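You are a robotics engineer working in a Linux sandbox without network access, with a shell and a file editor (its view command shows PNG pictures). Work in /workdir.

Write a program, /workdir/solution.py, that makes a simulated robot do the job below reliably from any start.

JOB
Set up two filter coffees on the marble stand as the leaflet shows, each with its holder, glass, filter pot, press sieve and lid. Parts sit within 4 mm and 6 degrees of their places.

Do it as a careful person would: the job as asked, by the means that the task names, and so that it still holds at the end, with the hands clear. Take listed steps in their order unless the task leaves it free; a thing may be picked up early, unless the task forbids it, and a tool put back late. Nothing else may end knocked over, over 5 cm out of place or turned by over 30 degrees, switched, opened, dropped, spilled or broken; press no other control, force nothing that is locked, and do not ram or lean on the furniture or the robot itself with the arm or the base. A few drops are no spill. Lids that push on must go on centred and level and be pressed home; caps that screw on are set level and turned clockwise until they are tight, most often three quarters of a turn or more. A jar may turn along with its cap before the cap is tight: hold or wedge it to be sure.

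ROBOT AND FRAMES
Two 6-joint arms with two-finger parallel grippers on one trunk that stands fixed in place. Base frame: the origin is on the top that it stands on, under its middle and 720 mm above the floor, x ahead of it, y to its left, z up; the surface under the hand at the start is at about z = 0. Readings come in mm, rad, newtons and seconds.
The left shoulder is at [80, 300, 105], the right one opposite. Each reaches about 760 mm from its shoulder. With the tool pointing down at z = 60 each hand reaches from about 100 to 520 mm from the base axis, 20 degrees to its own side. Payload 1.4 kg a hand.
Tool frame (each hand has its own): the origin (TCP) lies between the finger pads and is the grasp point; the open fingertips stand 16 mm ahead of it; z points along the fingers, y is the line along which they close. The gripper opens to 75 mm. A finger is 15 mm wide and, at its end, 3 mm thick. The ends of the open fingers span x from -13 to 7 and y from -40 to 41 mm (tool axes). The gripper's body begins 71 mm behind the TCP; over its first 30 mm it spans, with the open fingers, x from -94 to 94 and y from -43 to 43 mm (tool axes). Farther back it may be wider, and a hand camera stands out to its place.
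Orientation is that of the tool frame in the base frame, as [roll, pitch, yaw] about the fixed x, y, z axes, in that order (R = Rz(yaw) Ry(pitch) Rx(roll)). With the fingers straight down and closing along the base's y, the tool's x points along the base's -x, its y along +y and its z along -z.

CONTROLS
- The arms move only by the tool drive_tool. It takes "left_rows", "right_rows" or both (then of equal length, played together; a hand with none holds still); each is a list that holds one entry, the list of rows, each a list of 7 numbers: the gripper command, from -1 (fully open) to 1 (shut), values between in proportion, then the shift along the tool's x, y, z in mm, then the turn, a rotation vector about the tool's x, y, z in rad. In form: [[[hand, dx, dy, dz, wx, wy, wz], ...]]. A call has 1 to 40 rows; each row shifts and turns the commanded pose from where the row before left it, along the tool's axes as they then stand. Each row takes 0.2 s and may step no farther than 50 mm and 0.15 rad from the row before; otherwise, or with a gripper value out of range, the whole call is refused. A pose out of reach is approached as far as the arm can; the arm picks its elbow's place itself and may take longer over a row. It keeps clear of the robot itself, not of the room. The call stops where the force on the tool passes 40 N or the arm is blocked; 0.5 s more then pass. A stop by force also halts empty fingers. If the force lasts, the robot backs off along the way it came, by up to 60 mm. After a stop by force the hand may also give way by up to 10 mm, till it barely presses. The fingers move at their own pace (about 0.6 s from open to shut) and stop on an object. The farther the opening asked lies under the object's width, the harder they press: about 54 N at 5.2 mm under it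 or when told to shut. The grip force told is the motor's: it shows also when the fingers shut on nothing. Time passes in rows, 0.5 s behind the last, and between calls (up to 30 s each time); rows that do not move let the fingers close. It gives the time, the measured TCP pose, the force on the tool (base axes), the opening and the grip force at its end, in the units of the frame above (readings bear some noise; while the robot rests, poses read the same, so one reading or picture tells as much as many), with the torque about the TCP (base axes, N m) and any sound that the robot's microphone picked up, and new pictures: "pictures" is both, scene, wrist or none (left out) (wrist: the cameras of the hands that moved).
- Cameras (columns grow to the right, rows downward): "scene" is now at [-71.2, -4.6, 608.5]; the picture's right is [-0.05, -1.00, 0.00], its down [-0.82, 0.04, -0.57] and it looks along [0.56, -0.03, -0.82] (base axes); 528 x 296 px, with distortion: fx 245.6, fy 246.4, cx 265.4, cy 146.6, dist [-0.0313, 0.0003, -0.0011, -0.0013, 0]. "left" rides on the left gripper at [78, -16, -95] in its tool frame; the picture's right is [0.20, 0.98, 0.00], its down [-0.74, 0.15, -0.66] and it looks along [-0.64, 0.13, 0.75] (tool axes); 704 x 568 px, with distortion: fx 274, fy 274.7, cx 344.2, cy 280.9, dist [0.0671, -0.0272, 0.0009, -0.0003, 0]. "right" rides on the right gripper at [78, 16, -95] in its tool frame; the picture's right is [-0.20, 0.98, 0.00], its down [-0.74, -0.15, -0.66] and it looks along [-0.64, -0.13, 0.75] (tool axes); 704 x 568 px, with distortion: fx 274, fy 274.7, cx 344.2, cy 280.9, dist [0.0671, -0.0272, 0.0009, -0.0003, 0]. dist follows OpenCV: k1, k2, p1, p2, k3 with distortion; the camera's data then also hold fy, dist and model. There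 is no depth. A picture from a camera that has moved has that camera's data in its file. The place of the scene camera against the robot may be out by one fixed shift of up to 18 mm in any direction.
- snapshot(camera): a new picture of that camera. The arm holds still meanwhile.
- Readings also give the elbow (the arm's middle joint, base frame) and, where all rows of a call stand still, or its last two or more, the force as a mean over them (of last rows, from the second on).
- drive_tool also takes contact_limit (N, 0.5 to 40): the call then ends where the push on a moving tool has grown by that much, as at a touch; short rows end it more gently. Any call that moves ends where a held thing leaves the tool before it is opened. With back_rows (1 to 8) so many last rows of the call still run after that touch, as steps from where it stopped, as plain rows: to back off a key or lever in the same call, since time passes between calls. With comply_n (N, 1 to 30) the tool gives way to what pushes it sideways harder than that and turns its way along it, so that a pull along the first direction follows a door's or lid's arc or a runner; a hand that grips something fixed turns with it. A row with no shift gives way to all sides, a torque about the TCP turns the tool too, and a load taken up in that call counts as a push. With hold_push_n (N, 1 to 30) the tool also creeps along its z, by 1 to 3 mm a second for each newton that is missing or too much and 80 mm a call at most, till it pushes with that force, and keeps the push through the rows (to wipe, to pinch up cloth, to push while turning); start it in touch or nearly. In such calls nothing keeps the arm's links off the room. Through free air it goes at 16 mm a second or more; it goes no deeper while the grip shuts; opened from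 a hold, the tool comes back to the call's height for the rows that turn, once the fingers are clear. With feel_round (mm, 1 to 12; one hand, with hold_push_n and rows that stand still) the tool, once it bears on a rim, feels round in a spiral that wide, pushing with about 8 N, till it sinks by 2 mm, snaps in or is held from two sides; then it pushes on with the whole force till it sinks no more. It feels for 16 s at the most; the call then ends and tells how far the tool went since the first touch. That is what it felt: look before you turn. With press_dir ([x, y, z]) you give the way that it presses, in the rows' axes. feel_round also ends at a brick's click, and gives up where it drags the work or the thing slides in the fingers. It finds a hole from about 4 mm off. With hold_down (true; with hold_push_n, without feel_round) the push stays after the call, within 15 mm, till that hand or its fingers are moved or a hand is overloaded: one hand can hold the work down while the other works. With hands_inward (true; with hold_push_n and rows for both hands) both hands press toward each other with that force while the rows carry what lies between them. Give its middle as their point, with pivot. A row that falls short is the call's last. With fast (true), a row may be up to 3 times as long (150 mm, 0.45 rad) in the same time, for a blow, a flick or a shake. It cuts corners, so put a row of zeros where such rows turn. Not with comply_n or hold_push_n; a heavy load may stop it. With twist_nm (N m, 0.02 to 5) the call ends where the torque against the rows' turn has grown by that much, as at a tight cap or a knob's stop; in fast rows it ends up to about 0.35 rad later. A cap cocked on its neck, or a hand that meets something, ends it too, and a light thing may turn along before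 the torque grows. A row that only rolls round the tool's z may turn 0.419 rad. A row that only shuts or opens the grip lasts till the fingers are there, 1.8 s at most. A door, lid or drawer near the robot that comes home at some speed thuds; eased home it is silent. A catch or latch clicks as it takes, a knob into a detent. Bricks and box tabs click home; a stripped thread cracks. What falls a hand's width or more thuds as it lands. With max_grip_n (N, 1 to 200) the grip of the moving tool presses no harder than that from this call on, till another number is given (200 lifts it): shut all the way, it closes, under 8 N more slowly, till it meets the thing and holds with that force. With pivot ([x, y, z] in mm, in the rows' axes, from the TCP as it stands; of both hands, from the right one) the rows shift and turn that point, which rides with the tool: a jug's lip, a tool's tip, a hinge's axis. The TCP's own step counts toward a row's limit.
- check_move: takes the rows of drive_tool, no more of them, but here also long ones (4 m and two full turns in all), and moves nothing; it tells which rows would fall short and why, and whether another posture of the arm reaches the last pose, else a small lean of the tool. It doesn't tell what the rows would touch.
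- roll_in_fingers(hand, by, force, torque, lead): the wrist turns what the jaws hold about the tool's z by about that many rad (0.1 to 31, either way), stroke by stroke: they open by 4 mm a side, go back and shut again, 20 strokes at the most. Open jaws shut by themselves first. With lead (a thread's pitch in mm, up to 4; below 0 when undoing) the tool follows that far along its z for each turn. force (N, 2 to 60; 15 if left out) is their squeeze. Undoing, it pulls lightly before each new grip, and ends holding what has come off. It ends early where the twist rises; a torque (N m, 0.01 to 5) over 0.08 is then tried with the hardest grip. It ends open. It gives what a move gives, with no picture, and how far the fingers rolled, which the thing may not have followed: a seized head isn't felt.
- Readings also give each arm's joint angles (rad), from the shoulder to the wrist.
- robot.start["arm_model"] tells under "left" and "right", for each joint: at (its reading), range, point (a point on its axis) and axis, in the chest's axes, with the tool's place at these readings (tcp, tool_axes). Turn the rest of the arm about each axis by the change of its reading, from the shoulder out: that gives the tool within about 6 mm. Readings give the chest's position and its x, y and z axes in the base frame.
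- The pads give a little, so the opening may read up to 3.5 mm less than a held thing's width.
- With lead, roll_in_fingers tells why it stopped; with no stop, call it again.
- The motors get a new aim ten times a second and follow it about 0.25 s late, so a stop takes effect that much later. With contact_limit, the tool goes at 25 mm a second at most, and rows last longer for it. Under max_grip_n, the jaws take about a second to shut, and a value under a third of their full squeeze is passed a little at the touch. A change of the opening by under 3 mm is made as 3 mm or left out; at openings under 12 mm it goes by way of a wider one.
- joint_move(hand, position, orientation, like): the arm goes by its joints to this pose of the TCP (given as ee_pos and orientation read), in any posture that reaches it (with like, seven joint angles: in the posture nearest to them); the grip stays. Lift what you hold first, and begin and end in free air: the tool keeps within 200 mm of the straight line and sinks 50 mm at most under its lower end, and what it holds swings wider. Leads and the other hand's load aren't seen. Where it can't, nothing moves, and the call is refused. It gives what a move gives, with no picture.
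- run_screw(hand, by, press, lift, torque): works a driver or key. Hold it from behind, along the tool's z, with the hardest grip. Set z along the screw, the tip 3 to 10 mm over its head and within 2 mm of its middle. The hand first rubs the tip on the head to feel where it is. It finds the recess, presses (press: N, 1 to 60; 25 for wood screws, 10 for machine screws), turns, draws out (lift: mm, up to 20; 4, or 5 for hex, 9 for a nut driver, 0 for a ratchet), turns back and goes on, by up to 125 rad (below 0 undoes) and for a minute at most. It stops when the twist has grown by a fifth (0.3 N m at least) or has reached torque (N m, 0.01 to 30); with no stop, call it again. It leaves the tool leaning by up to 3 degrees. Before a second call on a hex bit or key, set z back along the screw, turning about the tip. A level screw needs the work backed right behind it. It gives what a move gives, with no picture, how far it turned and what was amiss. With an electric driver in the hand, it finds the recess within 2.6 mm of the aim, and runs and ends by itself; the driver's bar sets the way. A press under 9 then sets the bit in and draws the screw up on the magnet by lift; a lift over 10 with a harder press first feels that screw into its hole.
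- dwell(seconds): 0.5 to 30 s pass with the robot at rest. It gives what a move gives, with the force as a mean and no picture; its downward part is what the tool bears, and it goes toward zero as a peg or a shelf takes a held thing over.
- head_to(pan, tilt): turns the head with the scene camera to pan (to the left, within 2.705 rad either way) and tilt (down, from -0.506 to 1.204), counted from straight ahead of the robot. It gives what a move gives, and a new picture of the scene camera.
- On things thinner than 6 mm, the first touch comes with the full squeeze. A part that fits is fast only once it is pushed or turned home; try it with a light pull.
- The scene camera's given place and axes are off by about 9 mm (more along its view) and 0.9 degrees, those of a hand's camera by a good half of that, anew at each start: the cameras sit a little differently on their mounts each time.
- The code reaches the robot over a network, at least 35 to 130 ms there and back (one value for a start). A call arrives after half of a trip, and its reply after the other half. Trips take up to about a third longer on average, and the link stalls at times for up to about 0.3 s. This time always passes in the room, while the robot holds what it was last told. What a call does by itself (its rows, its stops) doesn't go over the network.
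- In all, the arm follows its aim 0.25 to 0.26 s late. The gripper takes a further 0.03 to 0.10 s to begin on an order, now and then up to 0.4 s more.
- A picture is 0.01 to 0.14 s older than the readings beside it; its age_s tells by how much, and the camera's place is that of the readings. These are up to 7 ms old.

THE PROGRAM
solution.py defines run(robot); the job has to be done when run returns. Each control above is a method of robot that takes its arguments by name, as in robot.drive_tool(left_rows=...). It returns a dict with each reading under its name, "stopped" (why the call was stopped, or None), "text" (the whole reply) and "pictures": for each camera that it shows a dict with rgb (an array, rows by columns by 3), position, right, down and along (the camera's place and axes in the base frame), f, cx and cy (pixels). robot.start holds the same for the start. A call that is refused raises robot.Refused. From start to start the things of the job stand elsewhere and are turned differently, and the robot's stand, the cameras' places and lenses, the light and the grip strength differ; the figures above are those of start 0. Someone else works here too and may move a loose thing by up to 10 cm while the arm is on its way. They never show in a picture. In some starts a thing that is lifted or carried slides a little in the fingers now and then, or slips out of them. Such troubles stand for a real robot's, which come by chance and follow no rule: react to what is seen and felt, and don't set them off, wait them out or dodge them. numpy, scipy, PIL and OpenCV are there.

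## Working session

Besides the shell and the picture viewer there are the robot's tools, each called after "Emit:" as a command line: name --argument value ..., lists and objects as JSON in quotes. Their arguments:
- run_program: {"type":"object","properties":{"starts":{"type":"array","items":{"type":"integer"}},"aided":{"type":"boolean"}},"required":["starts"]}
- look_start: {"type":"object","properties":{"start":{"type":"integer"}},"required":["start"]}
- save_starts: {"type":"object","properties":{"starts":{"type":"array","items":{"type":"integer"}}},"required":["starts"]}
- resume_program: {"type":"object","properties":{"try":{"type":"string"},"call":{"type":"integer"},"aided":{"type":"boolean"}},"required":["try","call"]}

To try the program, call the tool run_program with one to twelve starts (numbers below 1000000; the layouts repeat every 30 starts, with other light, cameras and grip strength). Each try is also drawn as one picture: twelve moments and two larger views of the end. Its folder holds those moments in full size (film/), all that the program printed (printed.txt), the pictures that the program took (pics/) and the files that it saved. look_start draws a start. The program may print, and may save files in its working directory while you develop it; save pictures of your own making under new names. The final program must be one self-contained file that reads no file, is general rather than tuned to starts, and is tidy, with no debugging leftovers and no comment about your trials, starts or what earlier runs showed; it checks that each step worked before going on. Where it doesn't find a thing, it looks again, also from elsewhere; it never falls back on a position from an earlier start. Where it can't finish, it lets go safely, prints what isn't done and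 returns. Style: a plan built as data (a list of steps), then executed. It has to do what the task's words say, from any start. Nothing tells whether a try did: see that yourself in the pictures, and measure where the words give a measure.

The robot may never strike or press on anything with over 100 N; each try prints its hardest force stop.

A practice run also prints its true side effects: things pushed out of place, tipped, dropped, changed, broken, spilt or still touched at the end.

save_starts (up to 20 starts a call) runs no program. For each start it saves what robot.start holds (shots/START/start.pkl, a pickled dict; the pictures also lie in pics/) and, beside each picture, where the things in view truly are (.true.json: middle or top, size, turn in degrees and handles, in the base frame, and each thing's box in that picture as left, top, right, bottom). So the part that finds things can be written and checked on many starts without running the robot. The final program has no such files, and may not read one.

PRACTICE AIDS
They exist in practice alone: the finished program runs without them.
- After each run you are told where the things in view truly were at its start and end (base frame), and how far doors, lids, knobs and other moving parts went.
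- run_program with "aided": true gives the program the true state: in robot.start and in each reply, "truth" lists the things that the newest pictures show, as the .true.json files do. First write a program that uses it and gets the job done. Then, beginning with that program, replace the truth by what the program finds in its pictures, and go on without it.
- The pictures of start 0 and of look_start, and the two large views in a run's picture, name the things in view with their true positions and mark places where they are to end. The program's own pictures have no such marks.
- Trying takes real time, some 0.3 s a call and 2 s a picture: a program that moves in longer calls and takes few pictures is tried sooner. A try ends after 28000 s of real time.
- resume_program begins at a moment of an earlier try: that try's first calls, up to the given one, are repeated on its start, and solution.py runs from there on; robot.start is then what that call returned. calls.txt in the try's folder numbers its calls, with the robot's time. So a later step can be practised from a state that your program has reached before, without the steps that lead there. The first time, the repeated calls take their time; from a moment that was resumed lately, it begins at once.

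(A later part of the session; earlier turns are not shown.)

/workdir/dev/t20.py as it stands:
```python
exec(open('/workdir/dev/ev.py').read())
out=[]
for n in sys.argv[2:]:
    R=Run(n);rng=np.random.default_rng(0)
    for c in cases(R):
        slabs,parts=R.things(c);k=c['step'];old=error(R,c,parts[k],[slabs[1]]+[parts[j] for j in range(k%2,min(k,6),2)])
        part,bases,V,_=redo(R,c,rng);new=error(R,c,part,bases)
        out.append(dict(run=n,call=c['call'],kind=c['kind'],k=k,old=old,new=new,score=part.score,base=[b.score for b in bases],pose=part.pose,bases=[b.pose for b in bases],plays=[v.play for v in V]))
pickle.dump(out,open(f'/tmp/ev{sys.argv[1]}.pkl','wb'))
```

```bash
cd /workdir && cat src/j_job.py dev/logged.py mk.sh nv.sh ev.sh; ls runs
```

```text
# ---------------------------------------------------------------- the job

# Tool poses of the left hand: x, y, z (mm), heading, lean, roll (degrees). The right hand mirrors them.
SURVEY = [(120, 590, 170, 50, 20, 70), (230, 510, 160, 5, 15, 60), (320, 480, 140, -40, 40, 5),
          (380, 500, 170, -20, 50, 15), (360, 530, 160, 100, 20, -40), (410, 410, 180, 85, 45, -20),
          (380, 310, 190, 40, 15, -75), (370, 240, 150, 60, 40, -20), (190, 290, 210, -10, 45, 70),
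          (120, 70, 160, -85, 55, -50), (240, 110, 150, -90, 50, 5), (350, 130, 160, -70, 5, 70)]
PARKED = [(270, 400, 215, 15, 35, 0), (170, 480, 215, 55, 35, 0)]
SEARCH_SPOTS = list(itertools.product((210, 430), range(-500, 501, 250)))
UNSEEN = [Thing(Slab("loose things", (520, 1500, 95)), frame(origin=(390, 0, 0))),
          Thing(Slab("leaflet's range", (200, 900, 300)), frame(origin=(600, 0, 0)))]
MIDDLE_WALL = Thing(Slab("between the arms", (2000, 20, 900)), np.eye(4))


def posture(arm, x, y, z, heading, lean, roll):
    return arm.solve(frame(tool_axes(arm.side * heading * DEG, lean * DEG, arm.side * roll * DEG),
                           (x, arm.side * y, z)))[0]


@dataclass(frozen=True)
class Step:
    """One part of one coffee, put in its place."""
    shape: Round
    coffee: int

    def __str__(self):
        return f"the {HANDS[self.coffee]} coffee's {self.shape.name}"

    @property
    def base(self):
        shape = HANDLING[self.shape].base
        return None if shape is STAND else Step(shape, self.coffee)


PLAN = [Step(shape, coffee) for shape in (HOLDER, GLASS, POT, SIEVE, LID) for coffee in (0, 1)]
ATTEMPTS = 9
ALLOWED = np.array([4.0, 4.0, 6 * DEG, 6 * DEG])     # aside, in height, in tilt, in turn
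PRESS = 9.0                                          # how far (mm) the command leads a part that is pressed home


class Job:
    """What is known of the table, and the skills that carry out the steps."""

    def __init__(self, robot):
        self.rig = Rig(robot)
        self.arms = self.rig.arms
        self.slabs = []                             # leaflet, stand, two boards
        self.parts = {}                             # step -> where its part was last seen
        self.lost = set(PLAN)                       # steps whose part has to be looked for
        self.done = set()
        self.tries = dict.fromkeys(PLAN, 0)
        self.shunned = {step: [] for step in PLAN}  # grasps that led to trouble

    @property
    def stand(self):
        return self.slabs[1]

    def things(self, *but):
        """All that stands on the table, but the parts of these steps and those in a hand."""
        away = {*but, *self.lost, *(arm.step for arm in self.arms if arm.load)}
        return self.slabs + [part for step, part in self.parts.items() if step not in away]

    def stack(self, step):
        """The stand and the parts on it, up to that of a step."""
        return [self.stand] if step is None else self.stack(step.base) + [self.parts[step]]

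    def place(self, step):
        """The pose that the leaflet gives a part on the stand."""
        if step.base:
            return shifted(self.place(step.base), HANDLING[step.shape].seat * UP)
        x = STAND.sockets[step.coffee]
        return self.stand.pose @ frame(spin(2, np.pi * (x < 0)), (x, 0, SOCKET_FLOOR))

    def seat(self, step):
        """That pose, moved along with the part under it, but for half a millimetre."""
        if step.base is None:
            return self.place(step)
        aside = (self.parts[step.base].pose - self.place(step.base))[:3, 3] * (1, 1, 0)
        return shifted(self.place(step), aside - unit(aside) * min(0.5, np.linalg.norm(aside)))

    def misfit(self, step):
        """How far a part is from its place: aside, in height, in tilt and in turn, as shares of what is allowed."""
        part, place = self.parts[step], self.place(step)
        off = part.middle - Thing(step.shape, place).middle
        turned = strain(part.pose, place)[5] if step.shape.wire else 0
        return np.abs([np.linalg.norm(off[:2]), off[2], part.tilt, turned]) / ALLOWED

    # ------------------------------------------------------------ getting about

    def space(self, arm, extra=()):
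        return Space(arm, [*self.things(), *extra], self.rig.other(arm), arm.opening, arm.load)

    def travel(self, arm, goals, extra=(), look=False):
        """Takes an arm to the first of some postures that it finds a free way to."""
        space = self.space(arm, extra)
        for goal in goals:
            for level in ([False] if not arm.load else [True] if arm.load.shape is POT else [True, False]):
                legs = space.route(arm.q, goal, level)
                if legs:
                    arm.bias = np.zeros(6)
                    views = self.rig.drive({arm: legs}, 25 if arm.load else 35, look)
                    self.rig.check_free(arm)
                    return views
        raise Trouble(f"the {arm.hand} arm finds no free way")

    def park(self, arm, extra=()):
        goals = [posture(arm, *pose) for pose in PARKED]
        if joint_travel(arm.q, goals).min() > 25:
            space = self.space(arm, extra)
            self.travel(arm, sorted(goals, key=lambda goal: -min(space.room(goal), TRAVEL_ROOM)), extra)

    def draw_off(self, arm, direction, least):
        """Moves a hand straight on in a direction, by at least so far if it can, until it is clear of things."""
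        q, spare = arm.solve(shifted(arm.pose, np.outer(np.arange(5, 90, 5), direction)))
        worth = np.minimum(self.space(arm).room(q), TRAVEL_ROOM) + np.minimum(np.arange(5, 90, 5), least)
        worth[np.minimum.accumulate(spare) < 0.01] = -np.inf
        if np.isfinite(worth.max()):
            self.rig.slide(arm, arm.chain(q[worth.argmax()])[0], 10)

    # ------------------------------------------------------------ looking

    def tour(self, things):
        """Views from all survey poses that both hands can get to among these things."""
        views = []
        for pose in SURVEY:
            moves = {arm: Space(arm, [*things, MIDDLE_WALL]).route(arm.q, posture(arm, *pose)) for arm in self.arms}
            if any(moves.values()):
                views += self.rig.drive({arm: legs for arm, legs in moves.items() if legs}, look=True)
        return views

    def survey(self):
        """Calibrates arms and cameras on the room, and finds the stand and the parts."""
        for arm in self.arms:
            arm.adjust(ARM_USUAL)
        self.rig.drive({arm: [arm.q - np.outer((0, 0.15), np.eye(6)[1])] for arm in self.arms})
        views = self.tour(UNSEEN)
        pairs = calibrate(views, self.arms)
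        self.slabs = find_slabs(views)
        align(views, np.geomspace(4, 0.9, 10), self.slabs[1:], [LYING_FLAT] * 3, pairs, self.arms)
        say('slabs', *[f'{s.score:.2f}' for s in self.slabs[1:]], 'matches', sum(len(p[2]) for p in pairs))  #dev
        ends = carry(self.stand.pose, np.outer(STAND.sockets, (1, 0, 0)))
        reach = [[np.linalg.norm((end - arm.base)[:2]) for end in ends] for arm in self.arms]
        if max(reach[0][0], reach[1][1]) > max(reach[0][1], reach[1][0]):
            self.stand.pose = self.stand.pose @ frame(spin(2, np.pi))
        self.seek(views, AREA, False)
        case('survey', None, views, self)  #dev
        for arm in self.arms:
            self.park(arm, UNSEEN[:1])

    def seek(self, views, area, any_way):
        """Finds lost parts in an area and gives them to the steps, the left ones to the left coffee."""
        found = find_parts(views, [step.shape for step in self.lost], area, self.slabs[1:],
                           [thing for thing in self.things() if thing.shape is not BOARD], any_way)
        for part in sorted(found, key=lambda part: -abs(part.middle[1] - self.stand.middle[1])):
            side = int(part.middle[1] < self.stand.middle[1])
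            step = min((step for step in self.lost if step.shape is part.shape), key=lambda step: step.coffee != side)
            self.parts[step] = part
            self.lost.remove(step)
            say(f'found {step} {part.score:.2f} {part.middle} tilt {part.tilt/DEG:.0f}')  #dev

    def lose(self, step):
        self.lost.add(step)
        self.done.discard(step)

    def look_around(self, point, danger):
        """Views of the surroundings of a point from several sides."""
        views = []
        for arm in sorted(self.arms, key=lambda arm: np.linalg.norm(point - arm.base)):
            self.park(self.rig.other(arm), danger)
            options = viewpoints(self.space(arm, danger), point, (260, 320, 400))
            for _ in range(4):
                if len(options) and len(views) < 6:
                    with suppress(Trouble):
                        views += self.travel(arm, options[:4], danger, look=True)
                    eyes = (arm.chain(options)[0] @ arm.mount)[:, :3, 3]
                    options = options[np.linalg.norm(eyes - (arm.pose @ arm.mount)[:3, 3], axis=1) > 130]
        return views

    def locate(self, step):
        """Looks for a part round where it was last seen, then all over the table."""
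        last = [self.parts[step].middle[:2]] if step in self.parts else []
        hint = last[0] if last else self.slabs[2 + step.coffee].middle[:2]
        for x, y in last + sorted(SEARCH_SPOTS, key=lambda spot: np.linalg.norm(spot - hint)):
            views = self.look_around(np.array([x, y, 30]), UNSEEN[:1])
            self.seek(views, ((x - 160, x + 160), (y - 160, y + 160)), True)
            case('locate', step, views, self)  #dev
            if step not in self.lost:
                return
        raise Trouble(f"{step} is not to be found")

    def sight(self, step, views, give=None):
        """Fits a part anew in some views; one that they don't show counts as lost."""
        part, usual = settled(self.parts[step], (0, BOARD.height, self.place(step)[2, 3]))
        part = track(part, views, usual if give is None else give, self.things(step))
        say(f'   sight {step.shape.name} {part.score:.2f} moved {part.middle-self.parts[step].middle} tilt {part.tilt/DEG:.1f}')  #dev
        if part.score < part.shape.plain:
            case('unseen', step, views, self)  #dev
            self.lose(step)
            raise Trouble(f"{step} is not where it was")
        self.parts[step] = part
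        case('sight', step, views, self)  #dev
        return part

    def fit_on(self, part, give, bases, views):
        """Measures a part against the stand and the parts under it, which are measured anew with it."""
        before = [b.pose for b in (part, *bases)]  #dev
        align(views, (3, 2, 1.5, 1.2, 1, 1, 1), [part, *bases], [give] + [STACKED] * len(bases),
              others=[thing for thing in self.things() if thing not in (part, *bases)])
        say('   fit', *[f'| {b.shape.name} {b.score:.2f} {strain(b.pose,p)[:3]}' for b,p in zip((part,*bases),before)])  #dev

    # ------------------------------------------------------------ taking

    def take(self, step, arm, grasp):
        """Comes to a part, looking twice on the way, grips it and lifts it clear."""
        handling = HANDLING[step.shape]

        def aim(views):
            part = self.sight(step, views)
            if not ease(arm, (part.pose @ grasp)[None], part, self.things(step), 25, 2)[0]:
                raise Trouble(f"{step} can't be taken this way")
            return part.pose @ grasp

        self.park(self.rig.other(arm))
        self.rig.grip(arm, handling.opening)
        tool = aim(self.travel(arm, [arm.solve(backed(self.parts[step].pose @ grasp, BACK_OFF))[0]], look=True))
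        tool = aim(self.rig.slide(arm, backed(tool, 0.5 * BACK_OFF), look=True))
        self.rig.steer(arm, backed(tool, 0.4 * BACK_OFF))
        self.rig.slide(arm, backed(tool, 4), 10)
        self.rig.settle(arm, tool, 1.3, 3)
        self.rig.grip(arm, 0)
        say(f'   gripped {arm.opening} {self.rig.reply[arm.hand+"_gripper_force"]} miss {strain(tool,arm.pose)[:3]}')  #dev
        if abs(arm.opening - handling.width) > 4:
            self.lose(step)
            raise Trouble(f"the fingers missed {step}")
        arm.load, arm.step = gripped(step.shape, inverse(arm.pose) @ self.parts[step].pose), step
        self.draw_off(arm, UP, 20)

    # ------------------------------------------------------------ putting

    def holds(self, arm, goal, rise):
        """Tool poses that put the held part at a goal, best first, and the ease of the best."""
        load = arm.load
        upright = goal[2, 2] > 0.99 and not load.shape.wire
        spins = frame(spin(2, [0] if load.shape.wire else np.arange(0, 360, 5 if upright else 2) * DEG))
        tools = goal @ spins @ inverse(load.pose)
        worth = ease(arm, tools, Thing(load.shape, goal), self.things(), rise, 2)
        return tools[np.argsort(-worth)[:np.count_nonzero(worth)]], worth.max()

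    def tool_for(self, arm, goal):
        """The tool pose nearest to the present one that puts the held part at a goal."""
        if arm.load.shape.wire:
            return goal @ inverse(arm.load.pose)
        held = arm.pose @ arm.load.pose
        return frame(swing(held[:3, 2], goal[:3, 2]) @ held[:3, :3], goal[:3, 3]) @ inverse(arm.load.pose)

    def watch(self, arm, point):
        """Brings the other hand's camera to look at a point, square to this hand's."""
        other = self.rig.other(arm)
        across = (arm.pose @ arm.mount)[:3, 3] - point
        with suppress(Trouble):
            self.travel(other, viewpoints(self.space(other), point, (170, 200, 240, 300, 380), across)[:6])

    def gauge(self, arm, bases):
        """Measures the held part and the things under it in both hands' pictures."""
        views = self.rig.look(*self.arms)
        held = Thing(arm.load.shape, arm.pose @ arm.load.pose)
        give = leeway_in_hand(held, arm.pose)
        held = track(held, views, give, self.things())
        self.fit_on(held, give / 2, bases, views)
        say(f'   gauge {held.score:.2f} slid {strain(inverse(arm.pose)@held.pose,arm.load.pose)*SC}')  #dev
        arm.load = Thing(held.shape, inverse(arm.pose) @ held.pose)
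        self.parts[arm.step] = held
        case('gauge', arm.step, views, self)  #dev

    def lower(self, arm, tool, insertion):
        """Lowers the held part until it presses on something; tells how far above its goal it stays."""
        height, miss = insertion + 2.5, np.zeros(6)
        while miss[2] > -PRESS and height > -2 * PRESS:
            height -= 2.5 if height > insertion - 3 else 5
            pressing = height < 0 or miss[2] < -5
            miss = self.rig.steer(arm, shifted(tool, height * UP), 0.5 * np.array([1, 1, 0, 0, 0, 0]) * (not pressing))
            say(f'      down {height} {miss*SC} F {self.rig.reply[arm.hand+"_ft_force"]}')  #dev
        height -= miss[2]
        self.rig.steer(arm, shifted(tool, (height - 1) * UP), np.zeros(6))
        say(f'   lowered to {height:.1f}')  #dev
        return height

    def release(self, arm):
        """Opens the fingers, at first only so far that the part can't roll off, and draws them back."""
        handling = HANDLING[arm.load.shape]
        self.parts[arm.step], arm.load = Thing(arm.load.shape, arm.pose @ arm.load.pose), None
        if self.parts[arm.step].tilt > 0.5:
            self.rig.grip(arm, handling.width + 6)
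            self.rig.relax(arm)
        self.rig.grip(arm, handling.opening)
        self.draw_off(arm, -arm.pose[:3, 2], 45)

    def bring(self, arm, goal, insertion):
        """Carries the held part over a goal and has the other hand watch."""
        tools, _ = self.holds(arm, goal, insertion + HOVER)
        self.park(self.rig.other(arm))
        self.travel(arm, arm.solve(shifted(tools[::3][:4], (insertion + HOVER) * UP))[0])
        self.watch(arm, goal[:3, 3] + (insertion + 10) * UP)

    def approach(self, arm, goal, height, within):
        """Steers the held part to a height over a goal; returns the tool pose for the goal."""
        tool = self.tool_for(arm, goal)
        if not ease(arm, tool[None], Thing(arm.load.shape, goal), self.things(), height, 3)[0]:
            raise Trouble(f"{arm.step} can't be put down as it is held")
        if gap(arm.pose, shifted(tool, height * UP))[0] > 8:
            self.rig.steer(arm, shifted(tool, (height + 7) * UP))
        self.rig.settle(arm, shifted(tool, height * UP), within)
        return tool

    def put_aside(self, arm, goal):
        """Sets the held part down at a stopover."""
        step = arm.step
        self.bring(arm, goal, 0)
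        self.gauge(arm, [])
        self.lower(arm, self.approach(arm, goal, 4, 2), 0)
        self.release(arm)
        self.parts[step] = Thing(step.shape, shifted(self.parts[step].pose, (goal - self.parts[step].pose)[2, 3] * UP))
        self.sight(step, self.rig.look(*self.arms))

    def put_home(self, arm):
        """Puts the held part into its seat, and checks that it sits in its place."""
        step = arm.step
        insertion, bases = HANDLING[step.shape].insertion, self.stack(step.base)
        self.bring(arm, self.seat(step), insertion)
        for height, within in ((6, 1.5), (3, 0.7)):
            self.gauge(arm, bases)
            tool = self.approach(arm, self.seat(step), insertion + height, within)
        if self.lower(arm, tool, insertion) > 4:
            raise Trouble(f"{step} did not go down into its seat")
        self.release(arm)
        views = self.rig.look(*self.arms)
        self.fit_on(self.sight(step, views, LEANING * 1.5), LEANING, bases, views)
        misfit = self.misfit(step)
        say(f'   released {misfit*ALLOWED*SC[1:5]} {strain(self.parts[step].pose,self.place(step))[:3]}')  #dev
        if misfit[1:3].max() < 1:
            self.parts[step] = settled(self.parts[step], [self.place(step)[2, 3]], 1.5)[0]
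            self.fit_on(self.parts[step], RESTING / 2, bases, views)
            misfit = self.misfit(step)
        say(f'   placed {misfit*ALLOWED*SC[1:5]} {strain(self.parts[step].pose,self.place(step))[:3]}')  #dev
        case('placed', step, views, self)  #dev
        if misfit.max() > (0.7 if self.tries[step] < 5 else 1):
            raise Trouble(f"{step} is not exactly in its place")
        self.done.add(step)

    def set_down(self, arm):
        """Gets rid of the held part at the stopover that is easiest as it is held."""
        held = Thing(arm.load.shape, arm.pose @ arm.load.pose)
        poses = stopover_poses(held, self.things(), self.arms, np.random.default_rng(self.tries[arm.step]))
        self.put_aside(arm, max(poses, key=lambda pose: self.holds(arm, pose, HOVER)[1] * (2 + pose[2, 2])))

    # ------------------------------------------------------------ carrying out the plan

    def work_on(self, step):
        """One move towards the end of a step."""
        insertion = HANDLING[step.shape].insertion
        for arm in self.arms:
            if arm.load:
                fits = arm.step == step and self.holds(arm, self.seat(step), insertion + HOVER)[1] > 0
                return self.put_home(arm) if fits and self.tries[step] % 4 else self.set_down(arm)
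        if step in self.lost:
            self.locate(step)
        goal = self.seat(step)
        arm, grasp, target = plan_move(self.parts[step], goal, self.things(step), self.arms, self.shunned[step])
        self.shunned[step].append((arm, self.parts[step].pose @ grasp))
        self.take(step, arm, grasp)
        self.shunned[step].pop()
        return self.put_home(arm) if target is goal else self.put_aside(arm, target)

    def recover(self):
        """After trouble: notes a part that has left the fingers, and takes the hands out of tight spots."""
        for arm in self.arms:
            if arm.load and arm.opening < HANDLING[arm.load.shape].width - 8:
                self.parts[arm.step] = Thing(arm.load.shape, arm.pose @ arm.load.pose)
                self.lose(arm.step)
                arm.load = None
            with suppress(Trouble):
                if arm.load:
                    self.draw_off(arm, UP, 5)
                elif arm.wanted_opening == 0 or self.space(arm, UNSEEN[:1]).room(arm.q) < 0:
                    self.rig.grip(arm, max(arm.wanted_opening, min(arm.opening + 20, OPEN)))
                    self.draw_off(arm, -arm.pose[:3, 2], 40)

    def carry_out(self, plan):
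        """Works on the first step that isn't done, until all are or one has used up its attempts."""
        while step := next((step for step in plan if step not in self.done), None):
            if self.tries[step] == ATTEMPTS:
                return
            self.tries[step] += 1
            say(f'{step} try {self.tries[step]}')  #dev
            try:
                self.work_on(step)
            except Trouble as trouble:
                print(f"{str(trouble).capitalize()}.")
                say('!!', trouble)  #dev
                self.recover()

    def stand_back(self):
        """Puts down what is still held and takes both hands away."""
        for arm in self.arms * 2:
            try:
                if arm.load:
                    self.set_down(arm)
            except Trouble:
                self.recover()
        for arm in self.arms:
            with suppress(Trouble):
                self.park(arm)


def run(robot):
    job = Job(robot)
    try:
        job.survey()
        job.carry_out(PLAN)
    except (Trouble, robot.Refused) as trouble:
        print(f"Giving up: {trouble}")
    job.stand_back()
    left = [str(step) for step in PLAN if step not in job.done]
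    print(f"Not in place: {', '.join(left)}." if left else "Both filter coffees are set up.")


import pickle,time,traceback
np.set_printoptions(precision=2,suppress=True,linewidth=200)
class Logged:
    def __init__(s,robot):
        s._r=robot;s.start=robot.start;s.Refused=robot.Refused;s._f=open('log.pkl','wb');s.n=0;s.pics=0;s.wait=0;s.keep(robot.start,None)
    def keep(s,r,call):
        d=dict(r);d['call']=call
        d['pictures']={c:{**{k:v for k,v in p.items() if k!='rgb'},'png':cv2.imencode('.png',np.ascontiguousarray(p['rgb']),[cv2.IMWRITE_PNG_COMPRESSION,1])[1]} for c,p in (r.get('pictures') or {}).items()}
        s.pics+=len(d['pictures']);pickle.dump(d,s._f);s._f.flush()
    def __getattr__(s,name):
        def f(**kw):
            t=time.time();r=getattr(s._r,name)(**kw);s.wait+=time.time()-t;s.n+=1;s.keep(r,(name,kw));return r
        return f
_run=run
def run(robot):
    global ROBOT
    R=ROBOT=Logged(robot);t=time.time();c=time.process_time()
    try: _run(R)
    except Exception: print(traceback.format_exc())
    print(f'calls {R.n} pics {R.pics} wall {time.time()-t:.0f} robot {R.wait:.0f} cpu {time.process_time()-c:.0f}')
SC=np.array([1,1,1,1/DEG,1/DEG,1/DEG])
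_notes=open('notes.txt','w')
def say(*a,level=1): print(f'[{ROBOT.n}]',*a,file=_notes,flush=True)
_cases=open('cases.pkl','wb')
_init=View.__init__
def _v(self,*a): _init(self,*a);self.call=ROBOT.n
View.__init__=_v
def case(kind,step,views,job):
    pickle.dump(dict(kind=kind,step=step and PLAN.index(step),call=ROBOT.n,views=[(v.call,v.arm.hand,v.play) for v in views],errors=[a.errors for a in job.arms],
        slabs=[(s.pose,s.score) for s in job.slabs],parts={PLAN.index(s):(p.pose,p.score) for s,p in job.parts.items() if s not in job.lost},
        done=[PLAN.index(s) for s in job.done],tools=[a.pose for a in job.arms],loads=[a.load and a.load.pose for a in job.arms]),_cases);_cases.flush()
#!/bin/sh
cd /workdir && cat src/[a-j]_*.py dev/logged.py > solution.py && python -m py_compile solution.py && echo ok
#!/bin/sh
# nv.sh run from to : notes without the fine steering lines
awk -v a=${2:-0} -v b=${3:-9999} '{n=substr($1,2)+0; if(n>=a&&n<=b)print}' /workdir/runs/$1/notes.txt | grep -v "${4:- steer \| down [-0-9]}" | sed 's/  */ /g;s/\[ /[/g;s/ \]/]/g;s/the \(.\)[a-z]* coffee.s /\1-/' | cut -c1-170
#!/bin/sh
cd /workdir; export OMP_NUM_THREADS=1
python dev/t20.py 0 $(cat dev/set0) & python dev/t20.py 1 $(cat dev/set1); wait; python dev/t21.py
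003_start5
004_start7
005_start2
005_start7
006_start2
007_start2
008_start0
009_start1
009_start13
009_start15
009_start19
009_start4
009_start5
009_start6
009_start9
010_start0
010_start1
011_start0
011_start1
012_start0
012_start1
012_start4
012_start9
```

```bash
cd /workdir && ./nv.sh 012_start1 | cut -c1-150 | head -230
```

```text
[13] slabs 0.84 0.73 0.71 matches 1311
[13] found r-glass 0.58 [468.04 -385.26 27.31] tilt 85
[13] found l-pot 0.81 [307.13 458.66 35.14] tilt 17
[13] found r-holder 0.72 [270.22 -286. 28.35] tilt 1
[13] found l-glass 0.66 [414.83 402.26 50.8] tilt 0
[13] found l-holder 0.76 [176.82 375.74 18.39] tilt 2
[13] found r-sieve 0.61 [342.05 -207.84 27.66] tilt 1
[13] found r-lid 0.76 [193.28 -183.94 26.41] tilt 2
[13] found r-pot 0.85 [365.33 -118.64 39.35] tilt 1
[13] found l-lid 0.85 [177.84 261.17 16.74] tilt 1
[13] found l-sieve 0.73 [338.2 226.1 27.81] tilt 1
[15] l-holder try 1
[15] plan 0.48 left lean 20 tilt 2 direct
[16] sight holder 0.81 moved [0.22 0.5 0.68] tilt 0.1
[17] sight holder 0.81 moved [0.72 -0.37 -0.06] tilt 0.0
[21] gripped 58.1 16.5 miss [0.73 -0.1 1.07]
[26] fit | holder 0.74 [0.11 -0.21 -0.6] | stand 0.87 [-0.53 -0.12 0.08]
[26] gauge 0.74 slid [0.2 0.24 -0.31 -0.11 -0.14 0.49]
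[29] fit | holder 0.76 [-0.03 -0.32 -0.47] | stand 0.85 [0.1 0.84 0.07]
[29] gauge 0.76 slid [-0.42 -0.08 0.13 -0.15 -0.13 -0.05]
[39] lowered to -0.7
[42] sight holder 0.81 moved [-0.21 0.01 -1.34] tilt 1.4
[42] fit | holder 0.81 [0.05 -0.17 -0.68] | stand 0.84 [-0.67 -0.08 0.08]
[42] released [1.41 1.29 1.62 1.67] [1.23 -1.58 -1.28]
[42] fit | holder 0.80 [-0.75 0.67 -0.16] | stand 0.84 [-0.05 -0.18 0.15]
[42] placed [0.31 0.29 0.04 1.57] [0.3 -0.25 -0.29]
[42] r-holder try 1
[42] plan 0.52 right lean 40 tilt 1 direct
[44] sight holder 0.59 moved [0.54 -0.11 0.56] tilt 0.1
[45] sight holder 0.60 moved [0.44 -0.59 -0.02] tilt 0.1
[49] gripped 57.7 15.6 miss [-0.26 0.19 1.41]
[54] fit | holder 0.71 [0.2 -0.02 -0.89] | stand 0.85 [-0.23 -1.02 0.1]
[54] gauge 0.71 slid [1.5 -0.36 -0.38 2.04 1.51 2.77]
[57] fit | holder 0.68 [-0.03 0.03 -0.76] | stand 0.81 [0.09 -0.37 0.08]
[57] gauge 0.68 slid [1.27 0.05 -1.27 -0.46 -0.12 -0.44]
[65] lowered to 5.5
[65] !! r-holder did not go down into its seat
[67] r-holder try 2
[71] fit | holder 0.69 [0.05 -0.04 -0.87] | stand 0.86 [-0.13 0.08 0.08]
[71] gauge 0.69 slid [-0.72 -0.03 0.67 0.13 -1.38 0.27]
[74] fit | holder 0.70 [-0.21 0.02 -0.91] | stand 0.79 [-0.1 -0.3 0.09]
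[74] gauge 0.70 slid [1.37 0.28 -1.38 -0.49 -0.13 -0.86]
[85] lowered to 5.9
[85] !! r-holder did not go down into its seat
[87] r-holder try 3
[91] fit | holder 0.66 [0.12 0.03 -0.56] | stand 0.86 [0.12 0.19 0.04]
[91] gauge 0.66 slid [-1.35 0.09 0.77 0.15 -0.68 0.4]
[94] fit | holder 0.66 [0.06 -0.05 -0.73] | stand 0.83 [0.09 0.39 0.06]
[94] gauge 0.66 slid [0.04 -0.03 0.17 0.02 -0.02 0.04]
[105] lowered to 5.6
[105] !! r-holder did not go down into its seat
[107] r-holder try 4
[112] fit | holder 0.61 [0.07 -0.11 -0.03]
[112] gauge 0.61 slid [-0.79 0.02 -0.22 -0.38 -0.16 0.39]
[120] lowered to -2.6
[123] sight holder 0.66 moved [-0.35 1.5 -0.12] tilt 0.2
[123] r-holder try 5
[123] plan 0.52 right lean 40 tilt 0 direct
[125] sight holder 0.66 moved [0.4 -0.19 -0.04] tilt 0.1
[126] sight holder 0.60 moved [0.15 -0.07 -0.08] tilt 0.1
[130] gripped 58.4 16.4 miss [0.49 0.2 0.94]
[135] fit | holder 0.64 [0.1 -0.06 -0.34] | stand 0.88 [-0.09 -0.03 0.03]
[135] gauge 0.64 slid [0.55 -0.23 0.41 0.84 1.44 0.85]
[139] fit | holder 0.63 [0.11 -0.05 -0.29] | stand 0.87 [-0.13 0.01 0.05]
[139] gauge 0.63 slid [-0.23 -0.13 0.06 0.13 -0.22 0.37]
[149] !! a move was cut short: out of reach
[151] r-holder try 6
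[155] fit | holder 0.64 [0.26 -0.02 -0.67] | stand 0.85 [-0.03 -0.16 0.06]
[155] gauge 0.64 slid [0.57 0.07 0.19 -0.04 -0.09 -0.26]
[158] fit | holder 0.64 [0.14 -0.01 -0.36] | stand 0.84 [-0.07 -0.03 0.05]
[158] gauge 0.64 slid [0.07 0.03 -0.59 -0.04 0.13 0.13]
[164] !! a move was cut short: out of reach
[166] r-holder try 7
[170] fit | holder 0.63 [0.19 -0. -0.53] | stand 0.88 [0.32 0.16 0.04]
[170] gauge 0.63 slid [0.03 0.09 0.47 -0.11 0.11 -0.06]
[173] !! the right hand has met something
[175] r-holder try 8
[179] fit | holder 0.61 [0.02 -0.04 -0.09]
[179] gauge 0.61 slid [-0.89 -0.08 0.19 2.05 -0.42 1.84]
[186] lowered to -0.1
[189] sight holder 0.69 moved [1.77 0.72 0.08] tilt 0.1
[189] r-holder try 9
[189] plan 0.54 right lean 50 tilt 0 direct
[191] sight holder 0.68 moved [2.54 0.89 0.09] tilt 0.2
[192] sight holder 0.60 moved [0.88 0.12 -0.11] tilt 0.1
[196] gripped 57.7 16.4 miss [0.06 -0.32 -1.03]
[200] fit | holder 0.64 [0.05 -0.11 -0.33] | stand 0.89 [-0.07 0.18 0.02]
[200] gauge 0.64 slid [1.17 -0.28 -2.93 -0.9 0.68 -0.38]
[204] fit | holder 0.63 [0.44 -0.19 -0.58] | stand 0.83 [-0.03 0.05 0.04]
[204] gauge 0.63 slid [0.85 0.03 -0.3 -0.09 0.54 0.37]
[217] lowered to -2.6
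[220] sight holder 0.74 moved [-3.06 1.34 -0.24] tilt 2.1
[220] fit | holder 0.74 [0.21 -0.03 -0.77] | stand 0.87 [-0.02 0.04 0.05]
[220] released [3.77 1.72 2.43 1.54] [-4.3 1.03 -1.7]
[220] fit | holder 0.68 [0.57 0.07 -0.15] | stand 0.88 [0.03 0.05 0.09]
[220] placed [3.26 0.27 0.01 1.86] [-3.07 0.62 -0.27]
[220] l-glass try 1
[220] plan 0.91 left lean 20 tilt 0 direct
[222] sight glass 0.73 moved [1.36 -0.45 -0.6] tilt 0.1
[223] sight glass 0.68 moved [-0.08 0.53 -0.1] tilt 0.2
[227] gripped 56.0 15.5 miss [1.17 0.36 2.95]
[231] fit | glass 0.67 [0.01 0.08 0.26] | stand 0.79 [0.65 0.03 -0.02] | holder 0.77 [-0.34 -0.26 -0.01]
[231] gauge 0.67 slid [0.48 0.82 -1.36 -0.64 0.08 0.26]
[235] fit | glass 0.64 [0.17 -0.03 -0.03] | stand 0.79 [0.26 0.11 -0.01] | holder 0.79 [0.09 0.11 -0.01]
[235] gauge 0.64 slid [0.44 -0.24 -0.14 0.03 0.03 -0.01]
[248] lowered to 0.0
[251] sight glass 0.73 moved [-0.41 0.9 -0.49] tilt 0.4
[251] fit | glass 0.73 [0.06 -0.05 0.03] | stand 0.80 [0.4 0.18 0.01] | holder 0.74 [-0.13 0.11 -0.04]
[251] released [1.66 0.11 0.35 0.] [-0.77 1.41 0.11]
[251] fit | glass 0.73 [0.28 -0.03 0.02] | stand 0.80 [0.11 0.01 -0.] | holder 0.74 [-0.07 0.11 -0.03]
[251] placed [1.54 0.01 0.03 0.] [-0.39 1.25 0.01]
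[251] r-glass try 1
[251] plan 0.37 right lean 100 tilt 85 stopover [319.68 -445.28 23.44] [-0.49 -0.87 0.07]
[253] sight glass 0.49 moved [-0.5 -0.67 -1.18] tilt 86.1
[254] sight glass 0.52 moved [0.01 -0.35 0.04] tilt 86.0
[259] gripped 57.0 16.4 miss [0.34 0.39 1.82]
[263] fit | glass 0.52 [0.07 0.01 0.07]
[263] gauge 0.52 slid [-0.14 0.51 -1.15 0.08 -0.2 0.43]
[270] lowered to 0.4
[275] sight glass 0.50 moved [-0.35 -0.46 0.49] tilt 85.9
[275] r-glass try 2
[275] plan 0.65 right lean 60 tilt 86 direct
[277] sight glass 0.65 moved [0.51 1.44 -0.05] tilt 85.9
[278] sight glass 0.44 moved [-0.46 0.05 -0.] tilt 86.0
[282] gripped 56.0 17.0 miss [-1.07 -1. 0.88]
[287] fit | glass 0.59 [-0.22 -0.06 -0.53] | stand 0.80 [-0.43 -0.86 0.06] | holder 0.70 [0.45 -0.71 -0.06]
[287] gauge 0.59 slid [1.89 -1.11 -2.38 0.28 0.61 -0.84]
[290] fit | glass 0.61 [-0.24 0.01 -0.58] | stand 0.81 [0.01 -0.31 0.08] | holder 0.69 [0.2 -0.67 -0.08]
[290] gauge 0.61 slid [0.28 0.02 -0.14 0.03 -0.11 -0.05]
[307] lowered to 0.3
[310] sight glass 0.69 moved [-0.86 2.38 0.6] tilt 1.2
[310] fit | glass 0.71 [0.8 0.25 -0.24] | stand 0.85 [0.2 0.26 0.08] | holder 0.62 [-0.03 0.49 -0.07]
[310] released [4.55 1.53 1.63 0.] [-0.96 4.02 1.54]
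[310] fit | glass 0.69 [-0.46 -1.37 0.19] | stand 0.85 [-0.26 0.1 -0.01] | holder 0.64 [-0.01 0.24 -0.07]
[310] placed [3.4 0.25 0.04 0.] [-2.29 2.42 0.25]
[310] !! r-glass is not exactly in its place
[311] r-glass try 3
[311] plan 0.90 left lean 20 tilt 0 direct
[313] sight glass 0.75 moved [-0.02 -1.13 -0.23] tilt 0.1
[314] sight glass 0.74 moved [0.03 0.26 -0.] tilt 0.1
[319] gripped 56.3 16.2 miss [0.82 0.31 1.8]
[323] fit | glass 0.63 [0.2 -0.13 0.25] | stand 0.81 [0.11 0.44 0.] | holder 0.75 [0.58 0.71 -0.04]
[323] gauge 0.63 slid [-0.6 -0. -0.04 -0.16 -0.15 0.04]
[327] fit | glass 0.65 [0.16 -0.06 0.13] | stand 0.81 [-0.01 0.03 -0.01] | holder 0.75 [0.11 0.21 -0.02]
[327] gauge 0.65 slid [0.11 -0.31 0.15 0.21 0.09 -0.08]
[338] !! a move was cut short: out of reach
[339] r-glass try 4
[343] fit | glass 0.69 [0.03 -0.14 -0.02]
[343] gauge 0.69 slid [0.19 0.65 0.1 -0.3 0.14 0.11]
[350] lowered to 1.1
[353] sight glass 0.68 moved [0.54 0.35 0.75] tilt 0.1
[353] r-glass try 5
[353] plan 0.91 left lean 20 tilt 0 direct
[355] sight glass 0.66 moved [-0.55 -0.87 -0.69] tilt 0.1
[356] sight glass 0.69 moved [-0.68 -0.32 0.23] tilt 0.1
[361] gripped 56.0 16.8 miss [0.64 -0.26 2.76]
[365] fit | glass 0.69 [0.05 -0.01 0.35] | stand 0.83 [0.17 0.11 -0.01] | holder 0.79 [0.16 0.05 -0.04]
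[365] gauge 0.69 slid [0.86 -0.06 -1.94 -0.03 0.09 0.02]
[368] fit | glass 0.66 [0.3 -0.02 0.27] | stand 0.83 [0. -0.08 -0.03] | holder 0.77 [0.01 -0.14 -0.02]
[368] gauge 0.66 slid [-0.21 0.1 0.07 -0.04 -0.13 0.01]
[383] lowered to -0.6
[386] sight glass 0.74 moved [-1.84 0.77 0.27] tilt 0.6
[386] fit | glass 0.74 [0.06 0.14 0.27] | stand 0.82 [0.09 0.17 -0.01] | holder 0.73 [-0.2 0.18 -0.03]
[386] released [2.91 0.47 0.75 0.] [-2.7 1.46 0.48]
[386] fit | glass 0.73 [0.3 -0.31 0.08] | stand 0.82 [-0.11 0.05 -0.03] | holder 0.74 [-0.13 0.07 -0.03]
[386] placed [2.38 0.12 0.04 0.] [-2.16 0.59 0.12]
[386] l-pot try 1
[386] plan 0.93 left lean 30 tilt 17 direct
[388] sight pot 0.86 moved [1.4 0.21 -0.09] tilt 16.5
[389] sight pot 0.83 moved [1.42 -0.45 0.11] tilt 16.5
[394] gripped 56.7 16.6 miss [-0.19 0.29 1.46]
[398] fit | pot 0.78 [-0.05 -0.14 0.34] | stand 0.77 [-0.11 -0.14 0.] | holder 0.77 [0.28 0.06 -0.03] | glass 0.70 [0.12 -0.05 0.]
[398] gauge 0.78 slid [-0.44 -0.16 -1.17 0.3 0.12 -0.2]
[401] fit | pot 0.77 [-0.06 -0.12 0.33] | stand 0.76 [0.33 -0.27 -0.] | holder 0.79 [0.25 0.02 -0.02] | glass 0.69 [0.16 -0.01 -0.01]
[401] gauge 0.77 slid [0.23 -0.14 -0.25 0.09 -0.02 -0.06]
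[409] lowered to -0.4
[412] sight pot 0.83 moved [-1.53 0.2 -0.62] tilt 0.1
[412] fit | pot 0.83 [0.42 -0.14 0.23] | stand 0.78 [-0.07 -0.13 0.02] | holder 0.79 [-0.31 -0.11 -0.03] | glass 0.57 [-0.05 -0.57 -0.02]
[412] released [0.66 0.14 0.3 0.] [-0.21 0.32 0.14]
[412] fit | pot 0.83 [-0.01 -0.12 0.03] | stand 0.78 [-0.05 -0.12 0.03] | holder 0.79 [-0.39 -0.05 -0.04] | glass 0.57 [-0.06 -0.31 -0.01]
[412] placed [0.65 0. 0.02 0.] [-0.29 0.43 -0.]
[412] r-pot try 1
[412] plan 0.93 left lean 30 tilt 1 direct
[414] sight pot 0.88 moved [-0.62 0.35 -0.41] tilt 0.1
[415] sight pot 0.87 moved [-0.3 -0.82 0.09] tilt 0.1
[421] gripped 57.4 15.9 miss [-0.37 -0.18 2.23]
[425] fit | pot 0.80 [0.07 -0.17 0.27] | stand 0.78 [-0.3 0.45 0.01] | holder 0.75 [0.33 -0.09 -0.03] | glass 0.77 [0.13 0.1 0.]
[425] gauge 0.80 slid [-0.83 0.16 -1.04 0.19 -0.16 -0.11]
[428] fit | pot 0.77 [0.08 -0.29 0.32] | stand 0.78 [-0.06 0.29 -0.01] | holder 0.78 [0.28 0.08 -0.02] | glass 0.74 [0.06 0.05 0.01]
[428] gauge 0.77 slid [0.28 -0.17 -0.5 0.19 -0.08 -0.13]
[436] lowered to -0.3
[439] sight pot 0.83 moved [-2.3 2.33 -0.99] tilt 0.2
[439] fit | pot 0.84 [0.18 -0.3 0.42] | stand 0.75 [-0.13 0.07 0.01] | holder 0.77 [0.19 -0.18 -0.02] | glass 0.59 [-0.65 0.13 -0.01]
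[439] released [2.64 0.44 0.23 0.] [-2.35 1.12 0.44]
[439] fit | pot 0.83 [0.04 -0.13 0.11] | stand 0.76 [-0.18 -0.02 -0.01] | holder 0.77 [-0.08 0.09 -0.03] | glass 0.58 [-0.31 0.06 -0.02]
[439] placed [2.37 0.13 0.03 0.] [-2.05 0.9 0.13]
[439] l-sieve try 1
[439] plan 0.32 left lean 20 tilt 1 direct
[442] sight sieve 0.77 moved [0.81 -0.57 -0.81] tilt 0.0
[443] sight sieve 0.76 moved [-0.02 -0.34 0.03] tilt 0.1
[447] gripped 12.9 16.1 miss [-0.66 0.21 0.58]
[451] fit | sieve 0.72 [0.11 -0.13 0.6] | stand 0.79 [0.01 -0.19 -0.] | holder 0.81 [0.51 0.13 0.] | glass 0.63 [-0.21 0.28 -0.02] | pot 0.86 [-0.7 0.
[451] gauge 0.72 slid [-0. -0.16 -2.58 0.07 -0.27 -0.03]
[454] fit | sieve 0.73 [-0.13 0.06 0.31] | stand 0.78 [0.13 -0.19 -0.] | holder 0.82 [0.07 0.06 0.] | glass 0.63 [-0.14 0.1 -0.02] | pot 0.83 [-0.1 0.
[454] gauge 0.73 slid [0.33 -0.03 0.35 -0.01 -0. 0.]
[468] lowered to -2.7
[471] sight sieve 0.56 moved [-2.06 0.7 -1.23] tilt 0.3
[471] fit | sieve 0.63 [0.62 0.07 -0.17] | stand 0.78 [0.06 -0.05 0.] | holder 0.80 [-0.32 0.17 0.] | glass 0.61 [-0.2 0.01 -0.01] | pot 0.83 [0.6 -0.
[471] released [2.07 0.94 0.44 0.] [-1.74 0.67 -0.94]
[471] fit | sieve 0.59 [-0.33 0.16 -0.03] | stand 0.78 [0.09 -0.09 0.] | holder 0.80 [0.01 -0.05 0.] | glass 0.61 [-0.03 -0. -0.01] | pot 0.83 [0.19 -
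[471] placed [2.56 0.03 0. 0.] [-2.28 0.96 -0.03]
[471] r-sieve try 1
[471] plan 0.28 right lean 10 tilt 1 stopover [320. -120. 10.] [0. 0. 1.]
[474] sight sieve 0.79 moved [0.02 0.02 -0.72] tilt 0.0
[475] sight sieve 0.75 moved [-0.28 -0.74 0.02] tilt 0.0
[479] gripped 12.9 16.7 miss [-0.04 -0.06 1.32]
[483] fit | sieve 0.75 [-0.09 -0.02 0.15]
[483] gauge 0.75 slid [-0.03 -0.06 -1.28 0.15 0.37 -0.05]
[490] lowered to 0.3
[493] sight sieve 0.72 moved [0.36 -0.47 0.39] tilt 0.0
[493] r-sieve try 2
[493] plan 0.46 left lean 20 tilt 0 direct
[495] sight sieve 0.71 moved [-0.56 0.5 -0.35] tilt 0.0
[496] sight sieve 0.72 moved [0.19 0.2 0.03] tilt 0.0
[501] gripped 12.9 15.7 miss [0.49 0.63 2.25]
[505] fit | sieve 0.77 [0.04 -0.11 0.53] | stand 0.79 [-0.16 0.56 -0.01] | holder 0.84 [0.12 0.23 -0.01] | glass 0.55 [-0.24 0.24 -0.01] | pot 0.89 [-
[505] gauge 0.77 slid [-1.38 -0.16 -3.47 -0. 0.45 0.01]
[508] fit | sieve 0.80 [-0.15 -0.01 0.38] | stand 0.79 [-0.12 0.19 -0.02] | holder 0.84 [0.06 0.04 -0.01] | glass 0.53 [0.02 0.19 -0.01] | pot 0.87 [0
[508] gauge 0.80 slid [0.24 -0.12 0.06 -0.05 0.29 0.02]
[522] lowered to -2.3
```

```bash
cd /workdir && ./nv.sh 012_start1 54 66 zzz; ./nv.sh 012_start1 139 150 zzz; ./nv.sh 012_start1 204 218 zzz; cat dev/cs.py; cat dev/ov.py; cat dev/pp.py
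```

```text
[54] fit | holder 0.71 [0.2 -0.02 -0.89] | stand 0.85 [-0.23 -1.02 0.1]
[54] gauge 0.71 slid [1.5 -0.36 -0.38 2.04 1.51 2.77]
[56] steer [0.17 -0.45 -0.3 0.02 -0.14 -0.1]
[57] fit | holder 0.68 [-0.03 0.03 -0.76] | stand 0.81 [0.09 -0.37 0.08]
[57] gauge 0.68 slid [1.27 0.05 -1.27 -0.46 -0.12 -0.44]
[58] steer [2.43 -0.12 -1.22 0.12 -0.15 -0.51]
[59] steer [-0.42 -0.08 -0.05 0.1 -0.14 0.06]
[60] down 9.0 [-0.85 0.21 0.35 0.04 0.09 0.13] F [-0.9, -4.9, -1.1]
[61] down 6.5 [-1.05 -0.63 -1.02 -0.29 0.19 0.03] F [1.2, 4.8, 0.4]
[62] down 4.0 [-1.16 0. -2.52 -0.11 0.18 0.27] F [-1.9, -6.2, -1.3]
[63] down -1.0 [-1.1 -0.28 -7.09 -0.46 0.4 0.24] F [-0.4, -1.1, 2.0]
[64] down -6.0 [-1.42 0.02 -11.47 -0.23 0.68 0.18] F [0.0, 0.3, 4.7]
[65] lowered to 5.5
[65] !! r-holder did not go down into its seat
[139] fit | holder 0.63 [0.11 -0.05 -0.29] | stand 0.87 [-0.13 0.01 0.05]
[139] gauge 0.63 slid [-0.23 -0.13 0.06 0.13 -0.22 0.37]
[140] steer [3.04 1.4 2.53 0.73 -0.06 -0.31]
[141] steer [2.03 0.82 1.97 0.81 -0.1 -0.19]
[142] steer [0.71 -0.27 2.6 0.38 0.11 -0.23]
[143] steer [0.13 0.02 1.49 0.22 -0.08 0.09]
[144] steer [-0.43 1.06 1.61 0.41 -0.17 -0.01]
[145] down 9.0 [-1.12 -0.33 -1.51 -0.22 -0.15 0.01] F [0.7, 5.6, -0.1]
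[146] down 6.5 [0.14 0.55 -0.54 0.03 -0.26 -0.05] F [-1.4, -5.6, -2.1]
[147] down 4.0 [0.13 -0.84 -3.41 -0.35 -0.1 -0.06] F [0.8, 0.3, -0.3]
[148] down -1.0 [0.49 -0.03 -7.35 -0.33 0.2 -0.07] F [1.0, 5.0, 1.4]
[149] !! a move was cut short: out of reach
[204] fit | holder 0.63 [0.44 -0.19 -0.58] | stand 0.83 [-0.03 0.05 0.04]
[204] gauge 0.63 slid [0.85 0.03 -0.3 -0.09 0.54 0.37]
[205] steer [-0.4 1.63 1.95 0.26 0.04 0.02]
[206] steer [-0.88 0.19 -1.15 0.15 0.09 0.02]
[207] steer [-0.76 0.48 0.16 -0.04 0.11 0.18]
[208] steer [-0.92 0.03 0.44 -0.07 0.12 0.18]
[209] steer [-0.82 0.27 1.03 0.06 0.08 0.18]
[210] down 9.0 [-0.36 -0.31 -1.62 -0.04 0.11 0.09] F [0.5, 0.1, -1.7]
[211] down 6.5 [-0.09 0.34 -1.16 -0.05 0.07 0.11] F [1.1, 5.0, -1.0]
[212] down 4.0 [-0.31 -0.64 -2.83 -0.27 0.12 0.19] F [0.7, -0.1, -0.3]
[213] down -1.0 [0.82 -0.05 -2.37 -0.09 0.06 0.05] F [-0.4, -3.9, -0.5]
[214] down -6.0 [0.85 -0.45 -5.07 -0.13 0.08 0.02] F [-0.5, 0.3, 0.1]
[215] down -11.0 [-0.73 -0.51 -8.89 -0.34 0.75 0.17] F [-1.4, -3.2, 0.8]
[216] down -16.0 [-0.07 -0.79 -13.42 -0.24 0.84 0.07] F [-2.4, -6.2, 2.1]
[217] lowered to -2.6
exec(open('/workdir/dev/vw.py').read())
def stream(p):
    f=open(p,'rb');out=[]
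    try:
        while True: out.append(pickle.load(f))
    except EOFError: return out
class Run:
    def __init__(s,name):
        s.name=name;s.L=stream(f'/workdir/runs/{name}/log.pkl');s.C=stream(f'/workdir/runs/{name}/cases.pkl')
        s.arms=[Arm(h,s.L[0]) for h in HANDS];s.state=[]
        for d in s.L:
            if 'left_ee_pos' in d:
                for a in s.arms: a.note(d)
            s.state.append([(a.motors,a.slack,a.opening) for a in s.arms])
    def views(s,c,play=True):
        for a,e in zip(s.arms,c['errors']): a.adjust(e)
        V=[]
        for call,hand,p in c['views']:
            for a,st in zip(s.arms,s.state[call]): a.motors,a.slack,a.opening=st
            k=HANDS.index(hand);pic=dict(s.L[call]['pictures'][hand]);pic['rgb']=cv2.imdecode(pic['png'],1)
            v=View(pic,s.arms[k],s.arms[1-k]);v.play=p*play;v.update();v.call=call;V.append(v)
        return V
    def things(s,c):
        return [Thing(sh,*p) for sh,p in zip((LEAFLET,STAND,BOARD,BOARD),c['slabs'])],{k:Thing(PLAN[k].shape,*p) for k,p in c['parts'].items()}
    def at(s,call): return [c for c in s.C if c['call']==call][-1]
    def truth(s,c,thing,near=None):
        T=[o for o in s.L[c['call']].get('truth') or [] if NAMES.get(o['name']) is thing.shape]
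        return min(T,key=lambda o:np.linalg.norm(o['centre']-thing.middle)) if T else None
def centre(t): return carry(t.pose,np.array([[9.8*(t.shape is HOLDER),0,t.shape.height/2+5*(t.shape is HOLDER)]]))[0]
exec(open('/workdir/dev/cs.py').read())
ims=[];runs={}
size=int(os.environ.get('SZ',330));span=int(os.environ.get('SP',120))
for w in sys.argv[1:]:
    if not w.isdigit(): R=Run(w);continue
    c=R.at(int(w));V=R.views(c);slabs,parts=R.things(c);th=parts[c['step']]
    st=[slabs[1]]+[parts[k] for k in range(c['step']%2,c['step'],2)]
    for v in V:
        im=overlay(v,th,[*slabs,*parts.values()],size,span,st,mid=th.middle-10*UP);cv2.putText(im,f"{w}{v.arm.hand[0]} {np.linalg.norm(v.pose[:3,3]-th.middle):.0f}",(3,14),0,0.5,(255,255,0),1);ims.append(im)
sheet(ims,int(os.environ.get('NC',4)))
exec(open('/workdir/dev/vw.py').read())
# pp.py run cols scale call:cam ...
L=load(sys.argv[1]);ims=[];s=float(sys.argv[3])
for w in sys.argv[4:]:
    i,c=w.split(':');im=cv2.resize(L[int(i)]['pictures'][{'l':'left','r':'right'}[c]]['rgb'],None,fx=s,fy=s,interpolation=cv2.INTER_AREA)
    cv2.putText(im,w,(5,20),0,0.6,(255,255,0),2);ims.append(im)
sheet(ims,int(sys.argv[2]))
```

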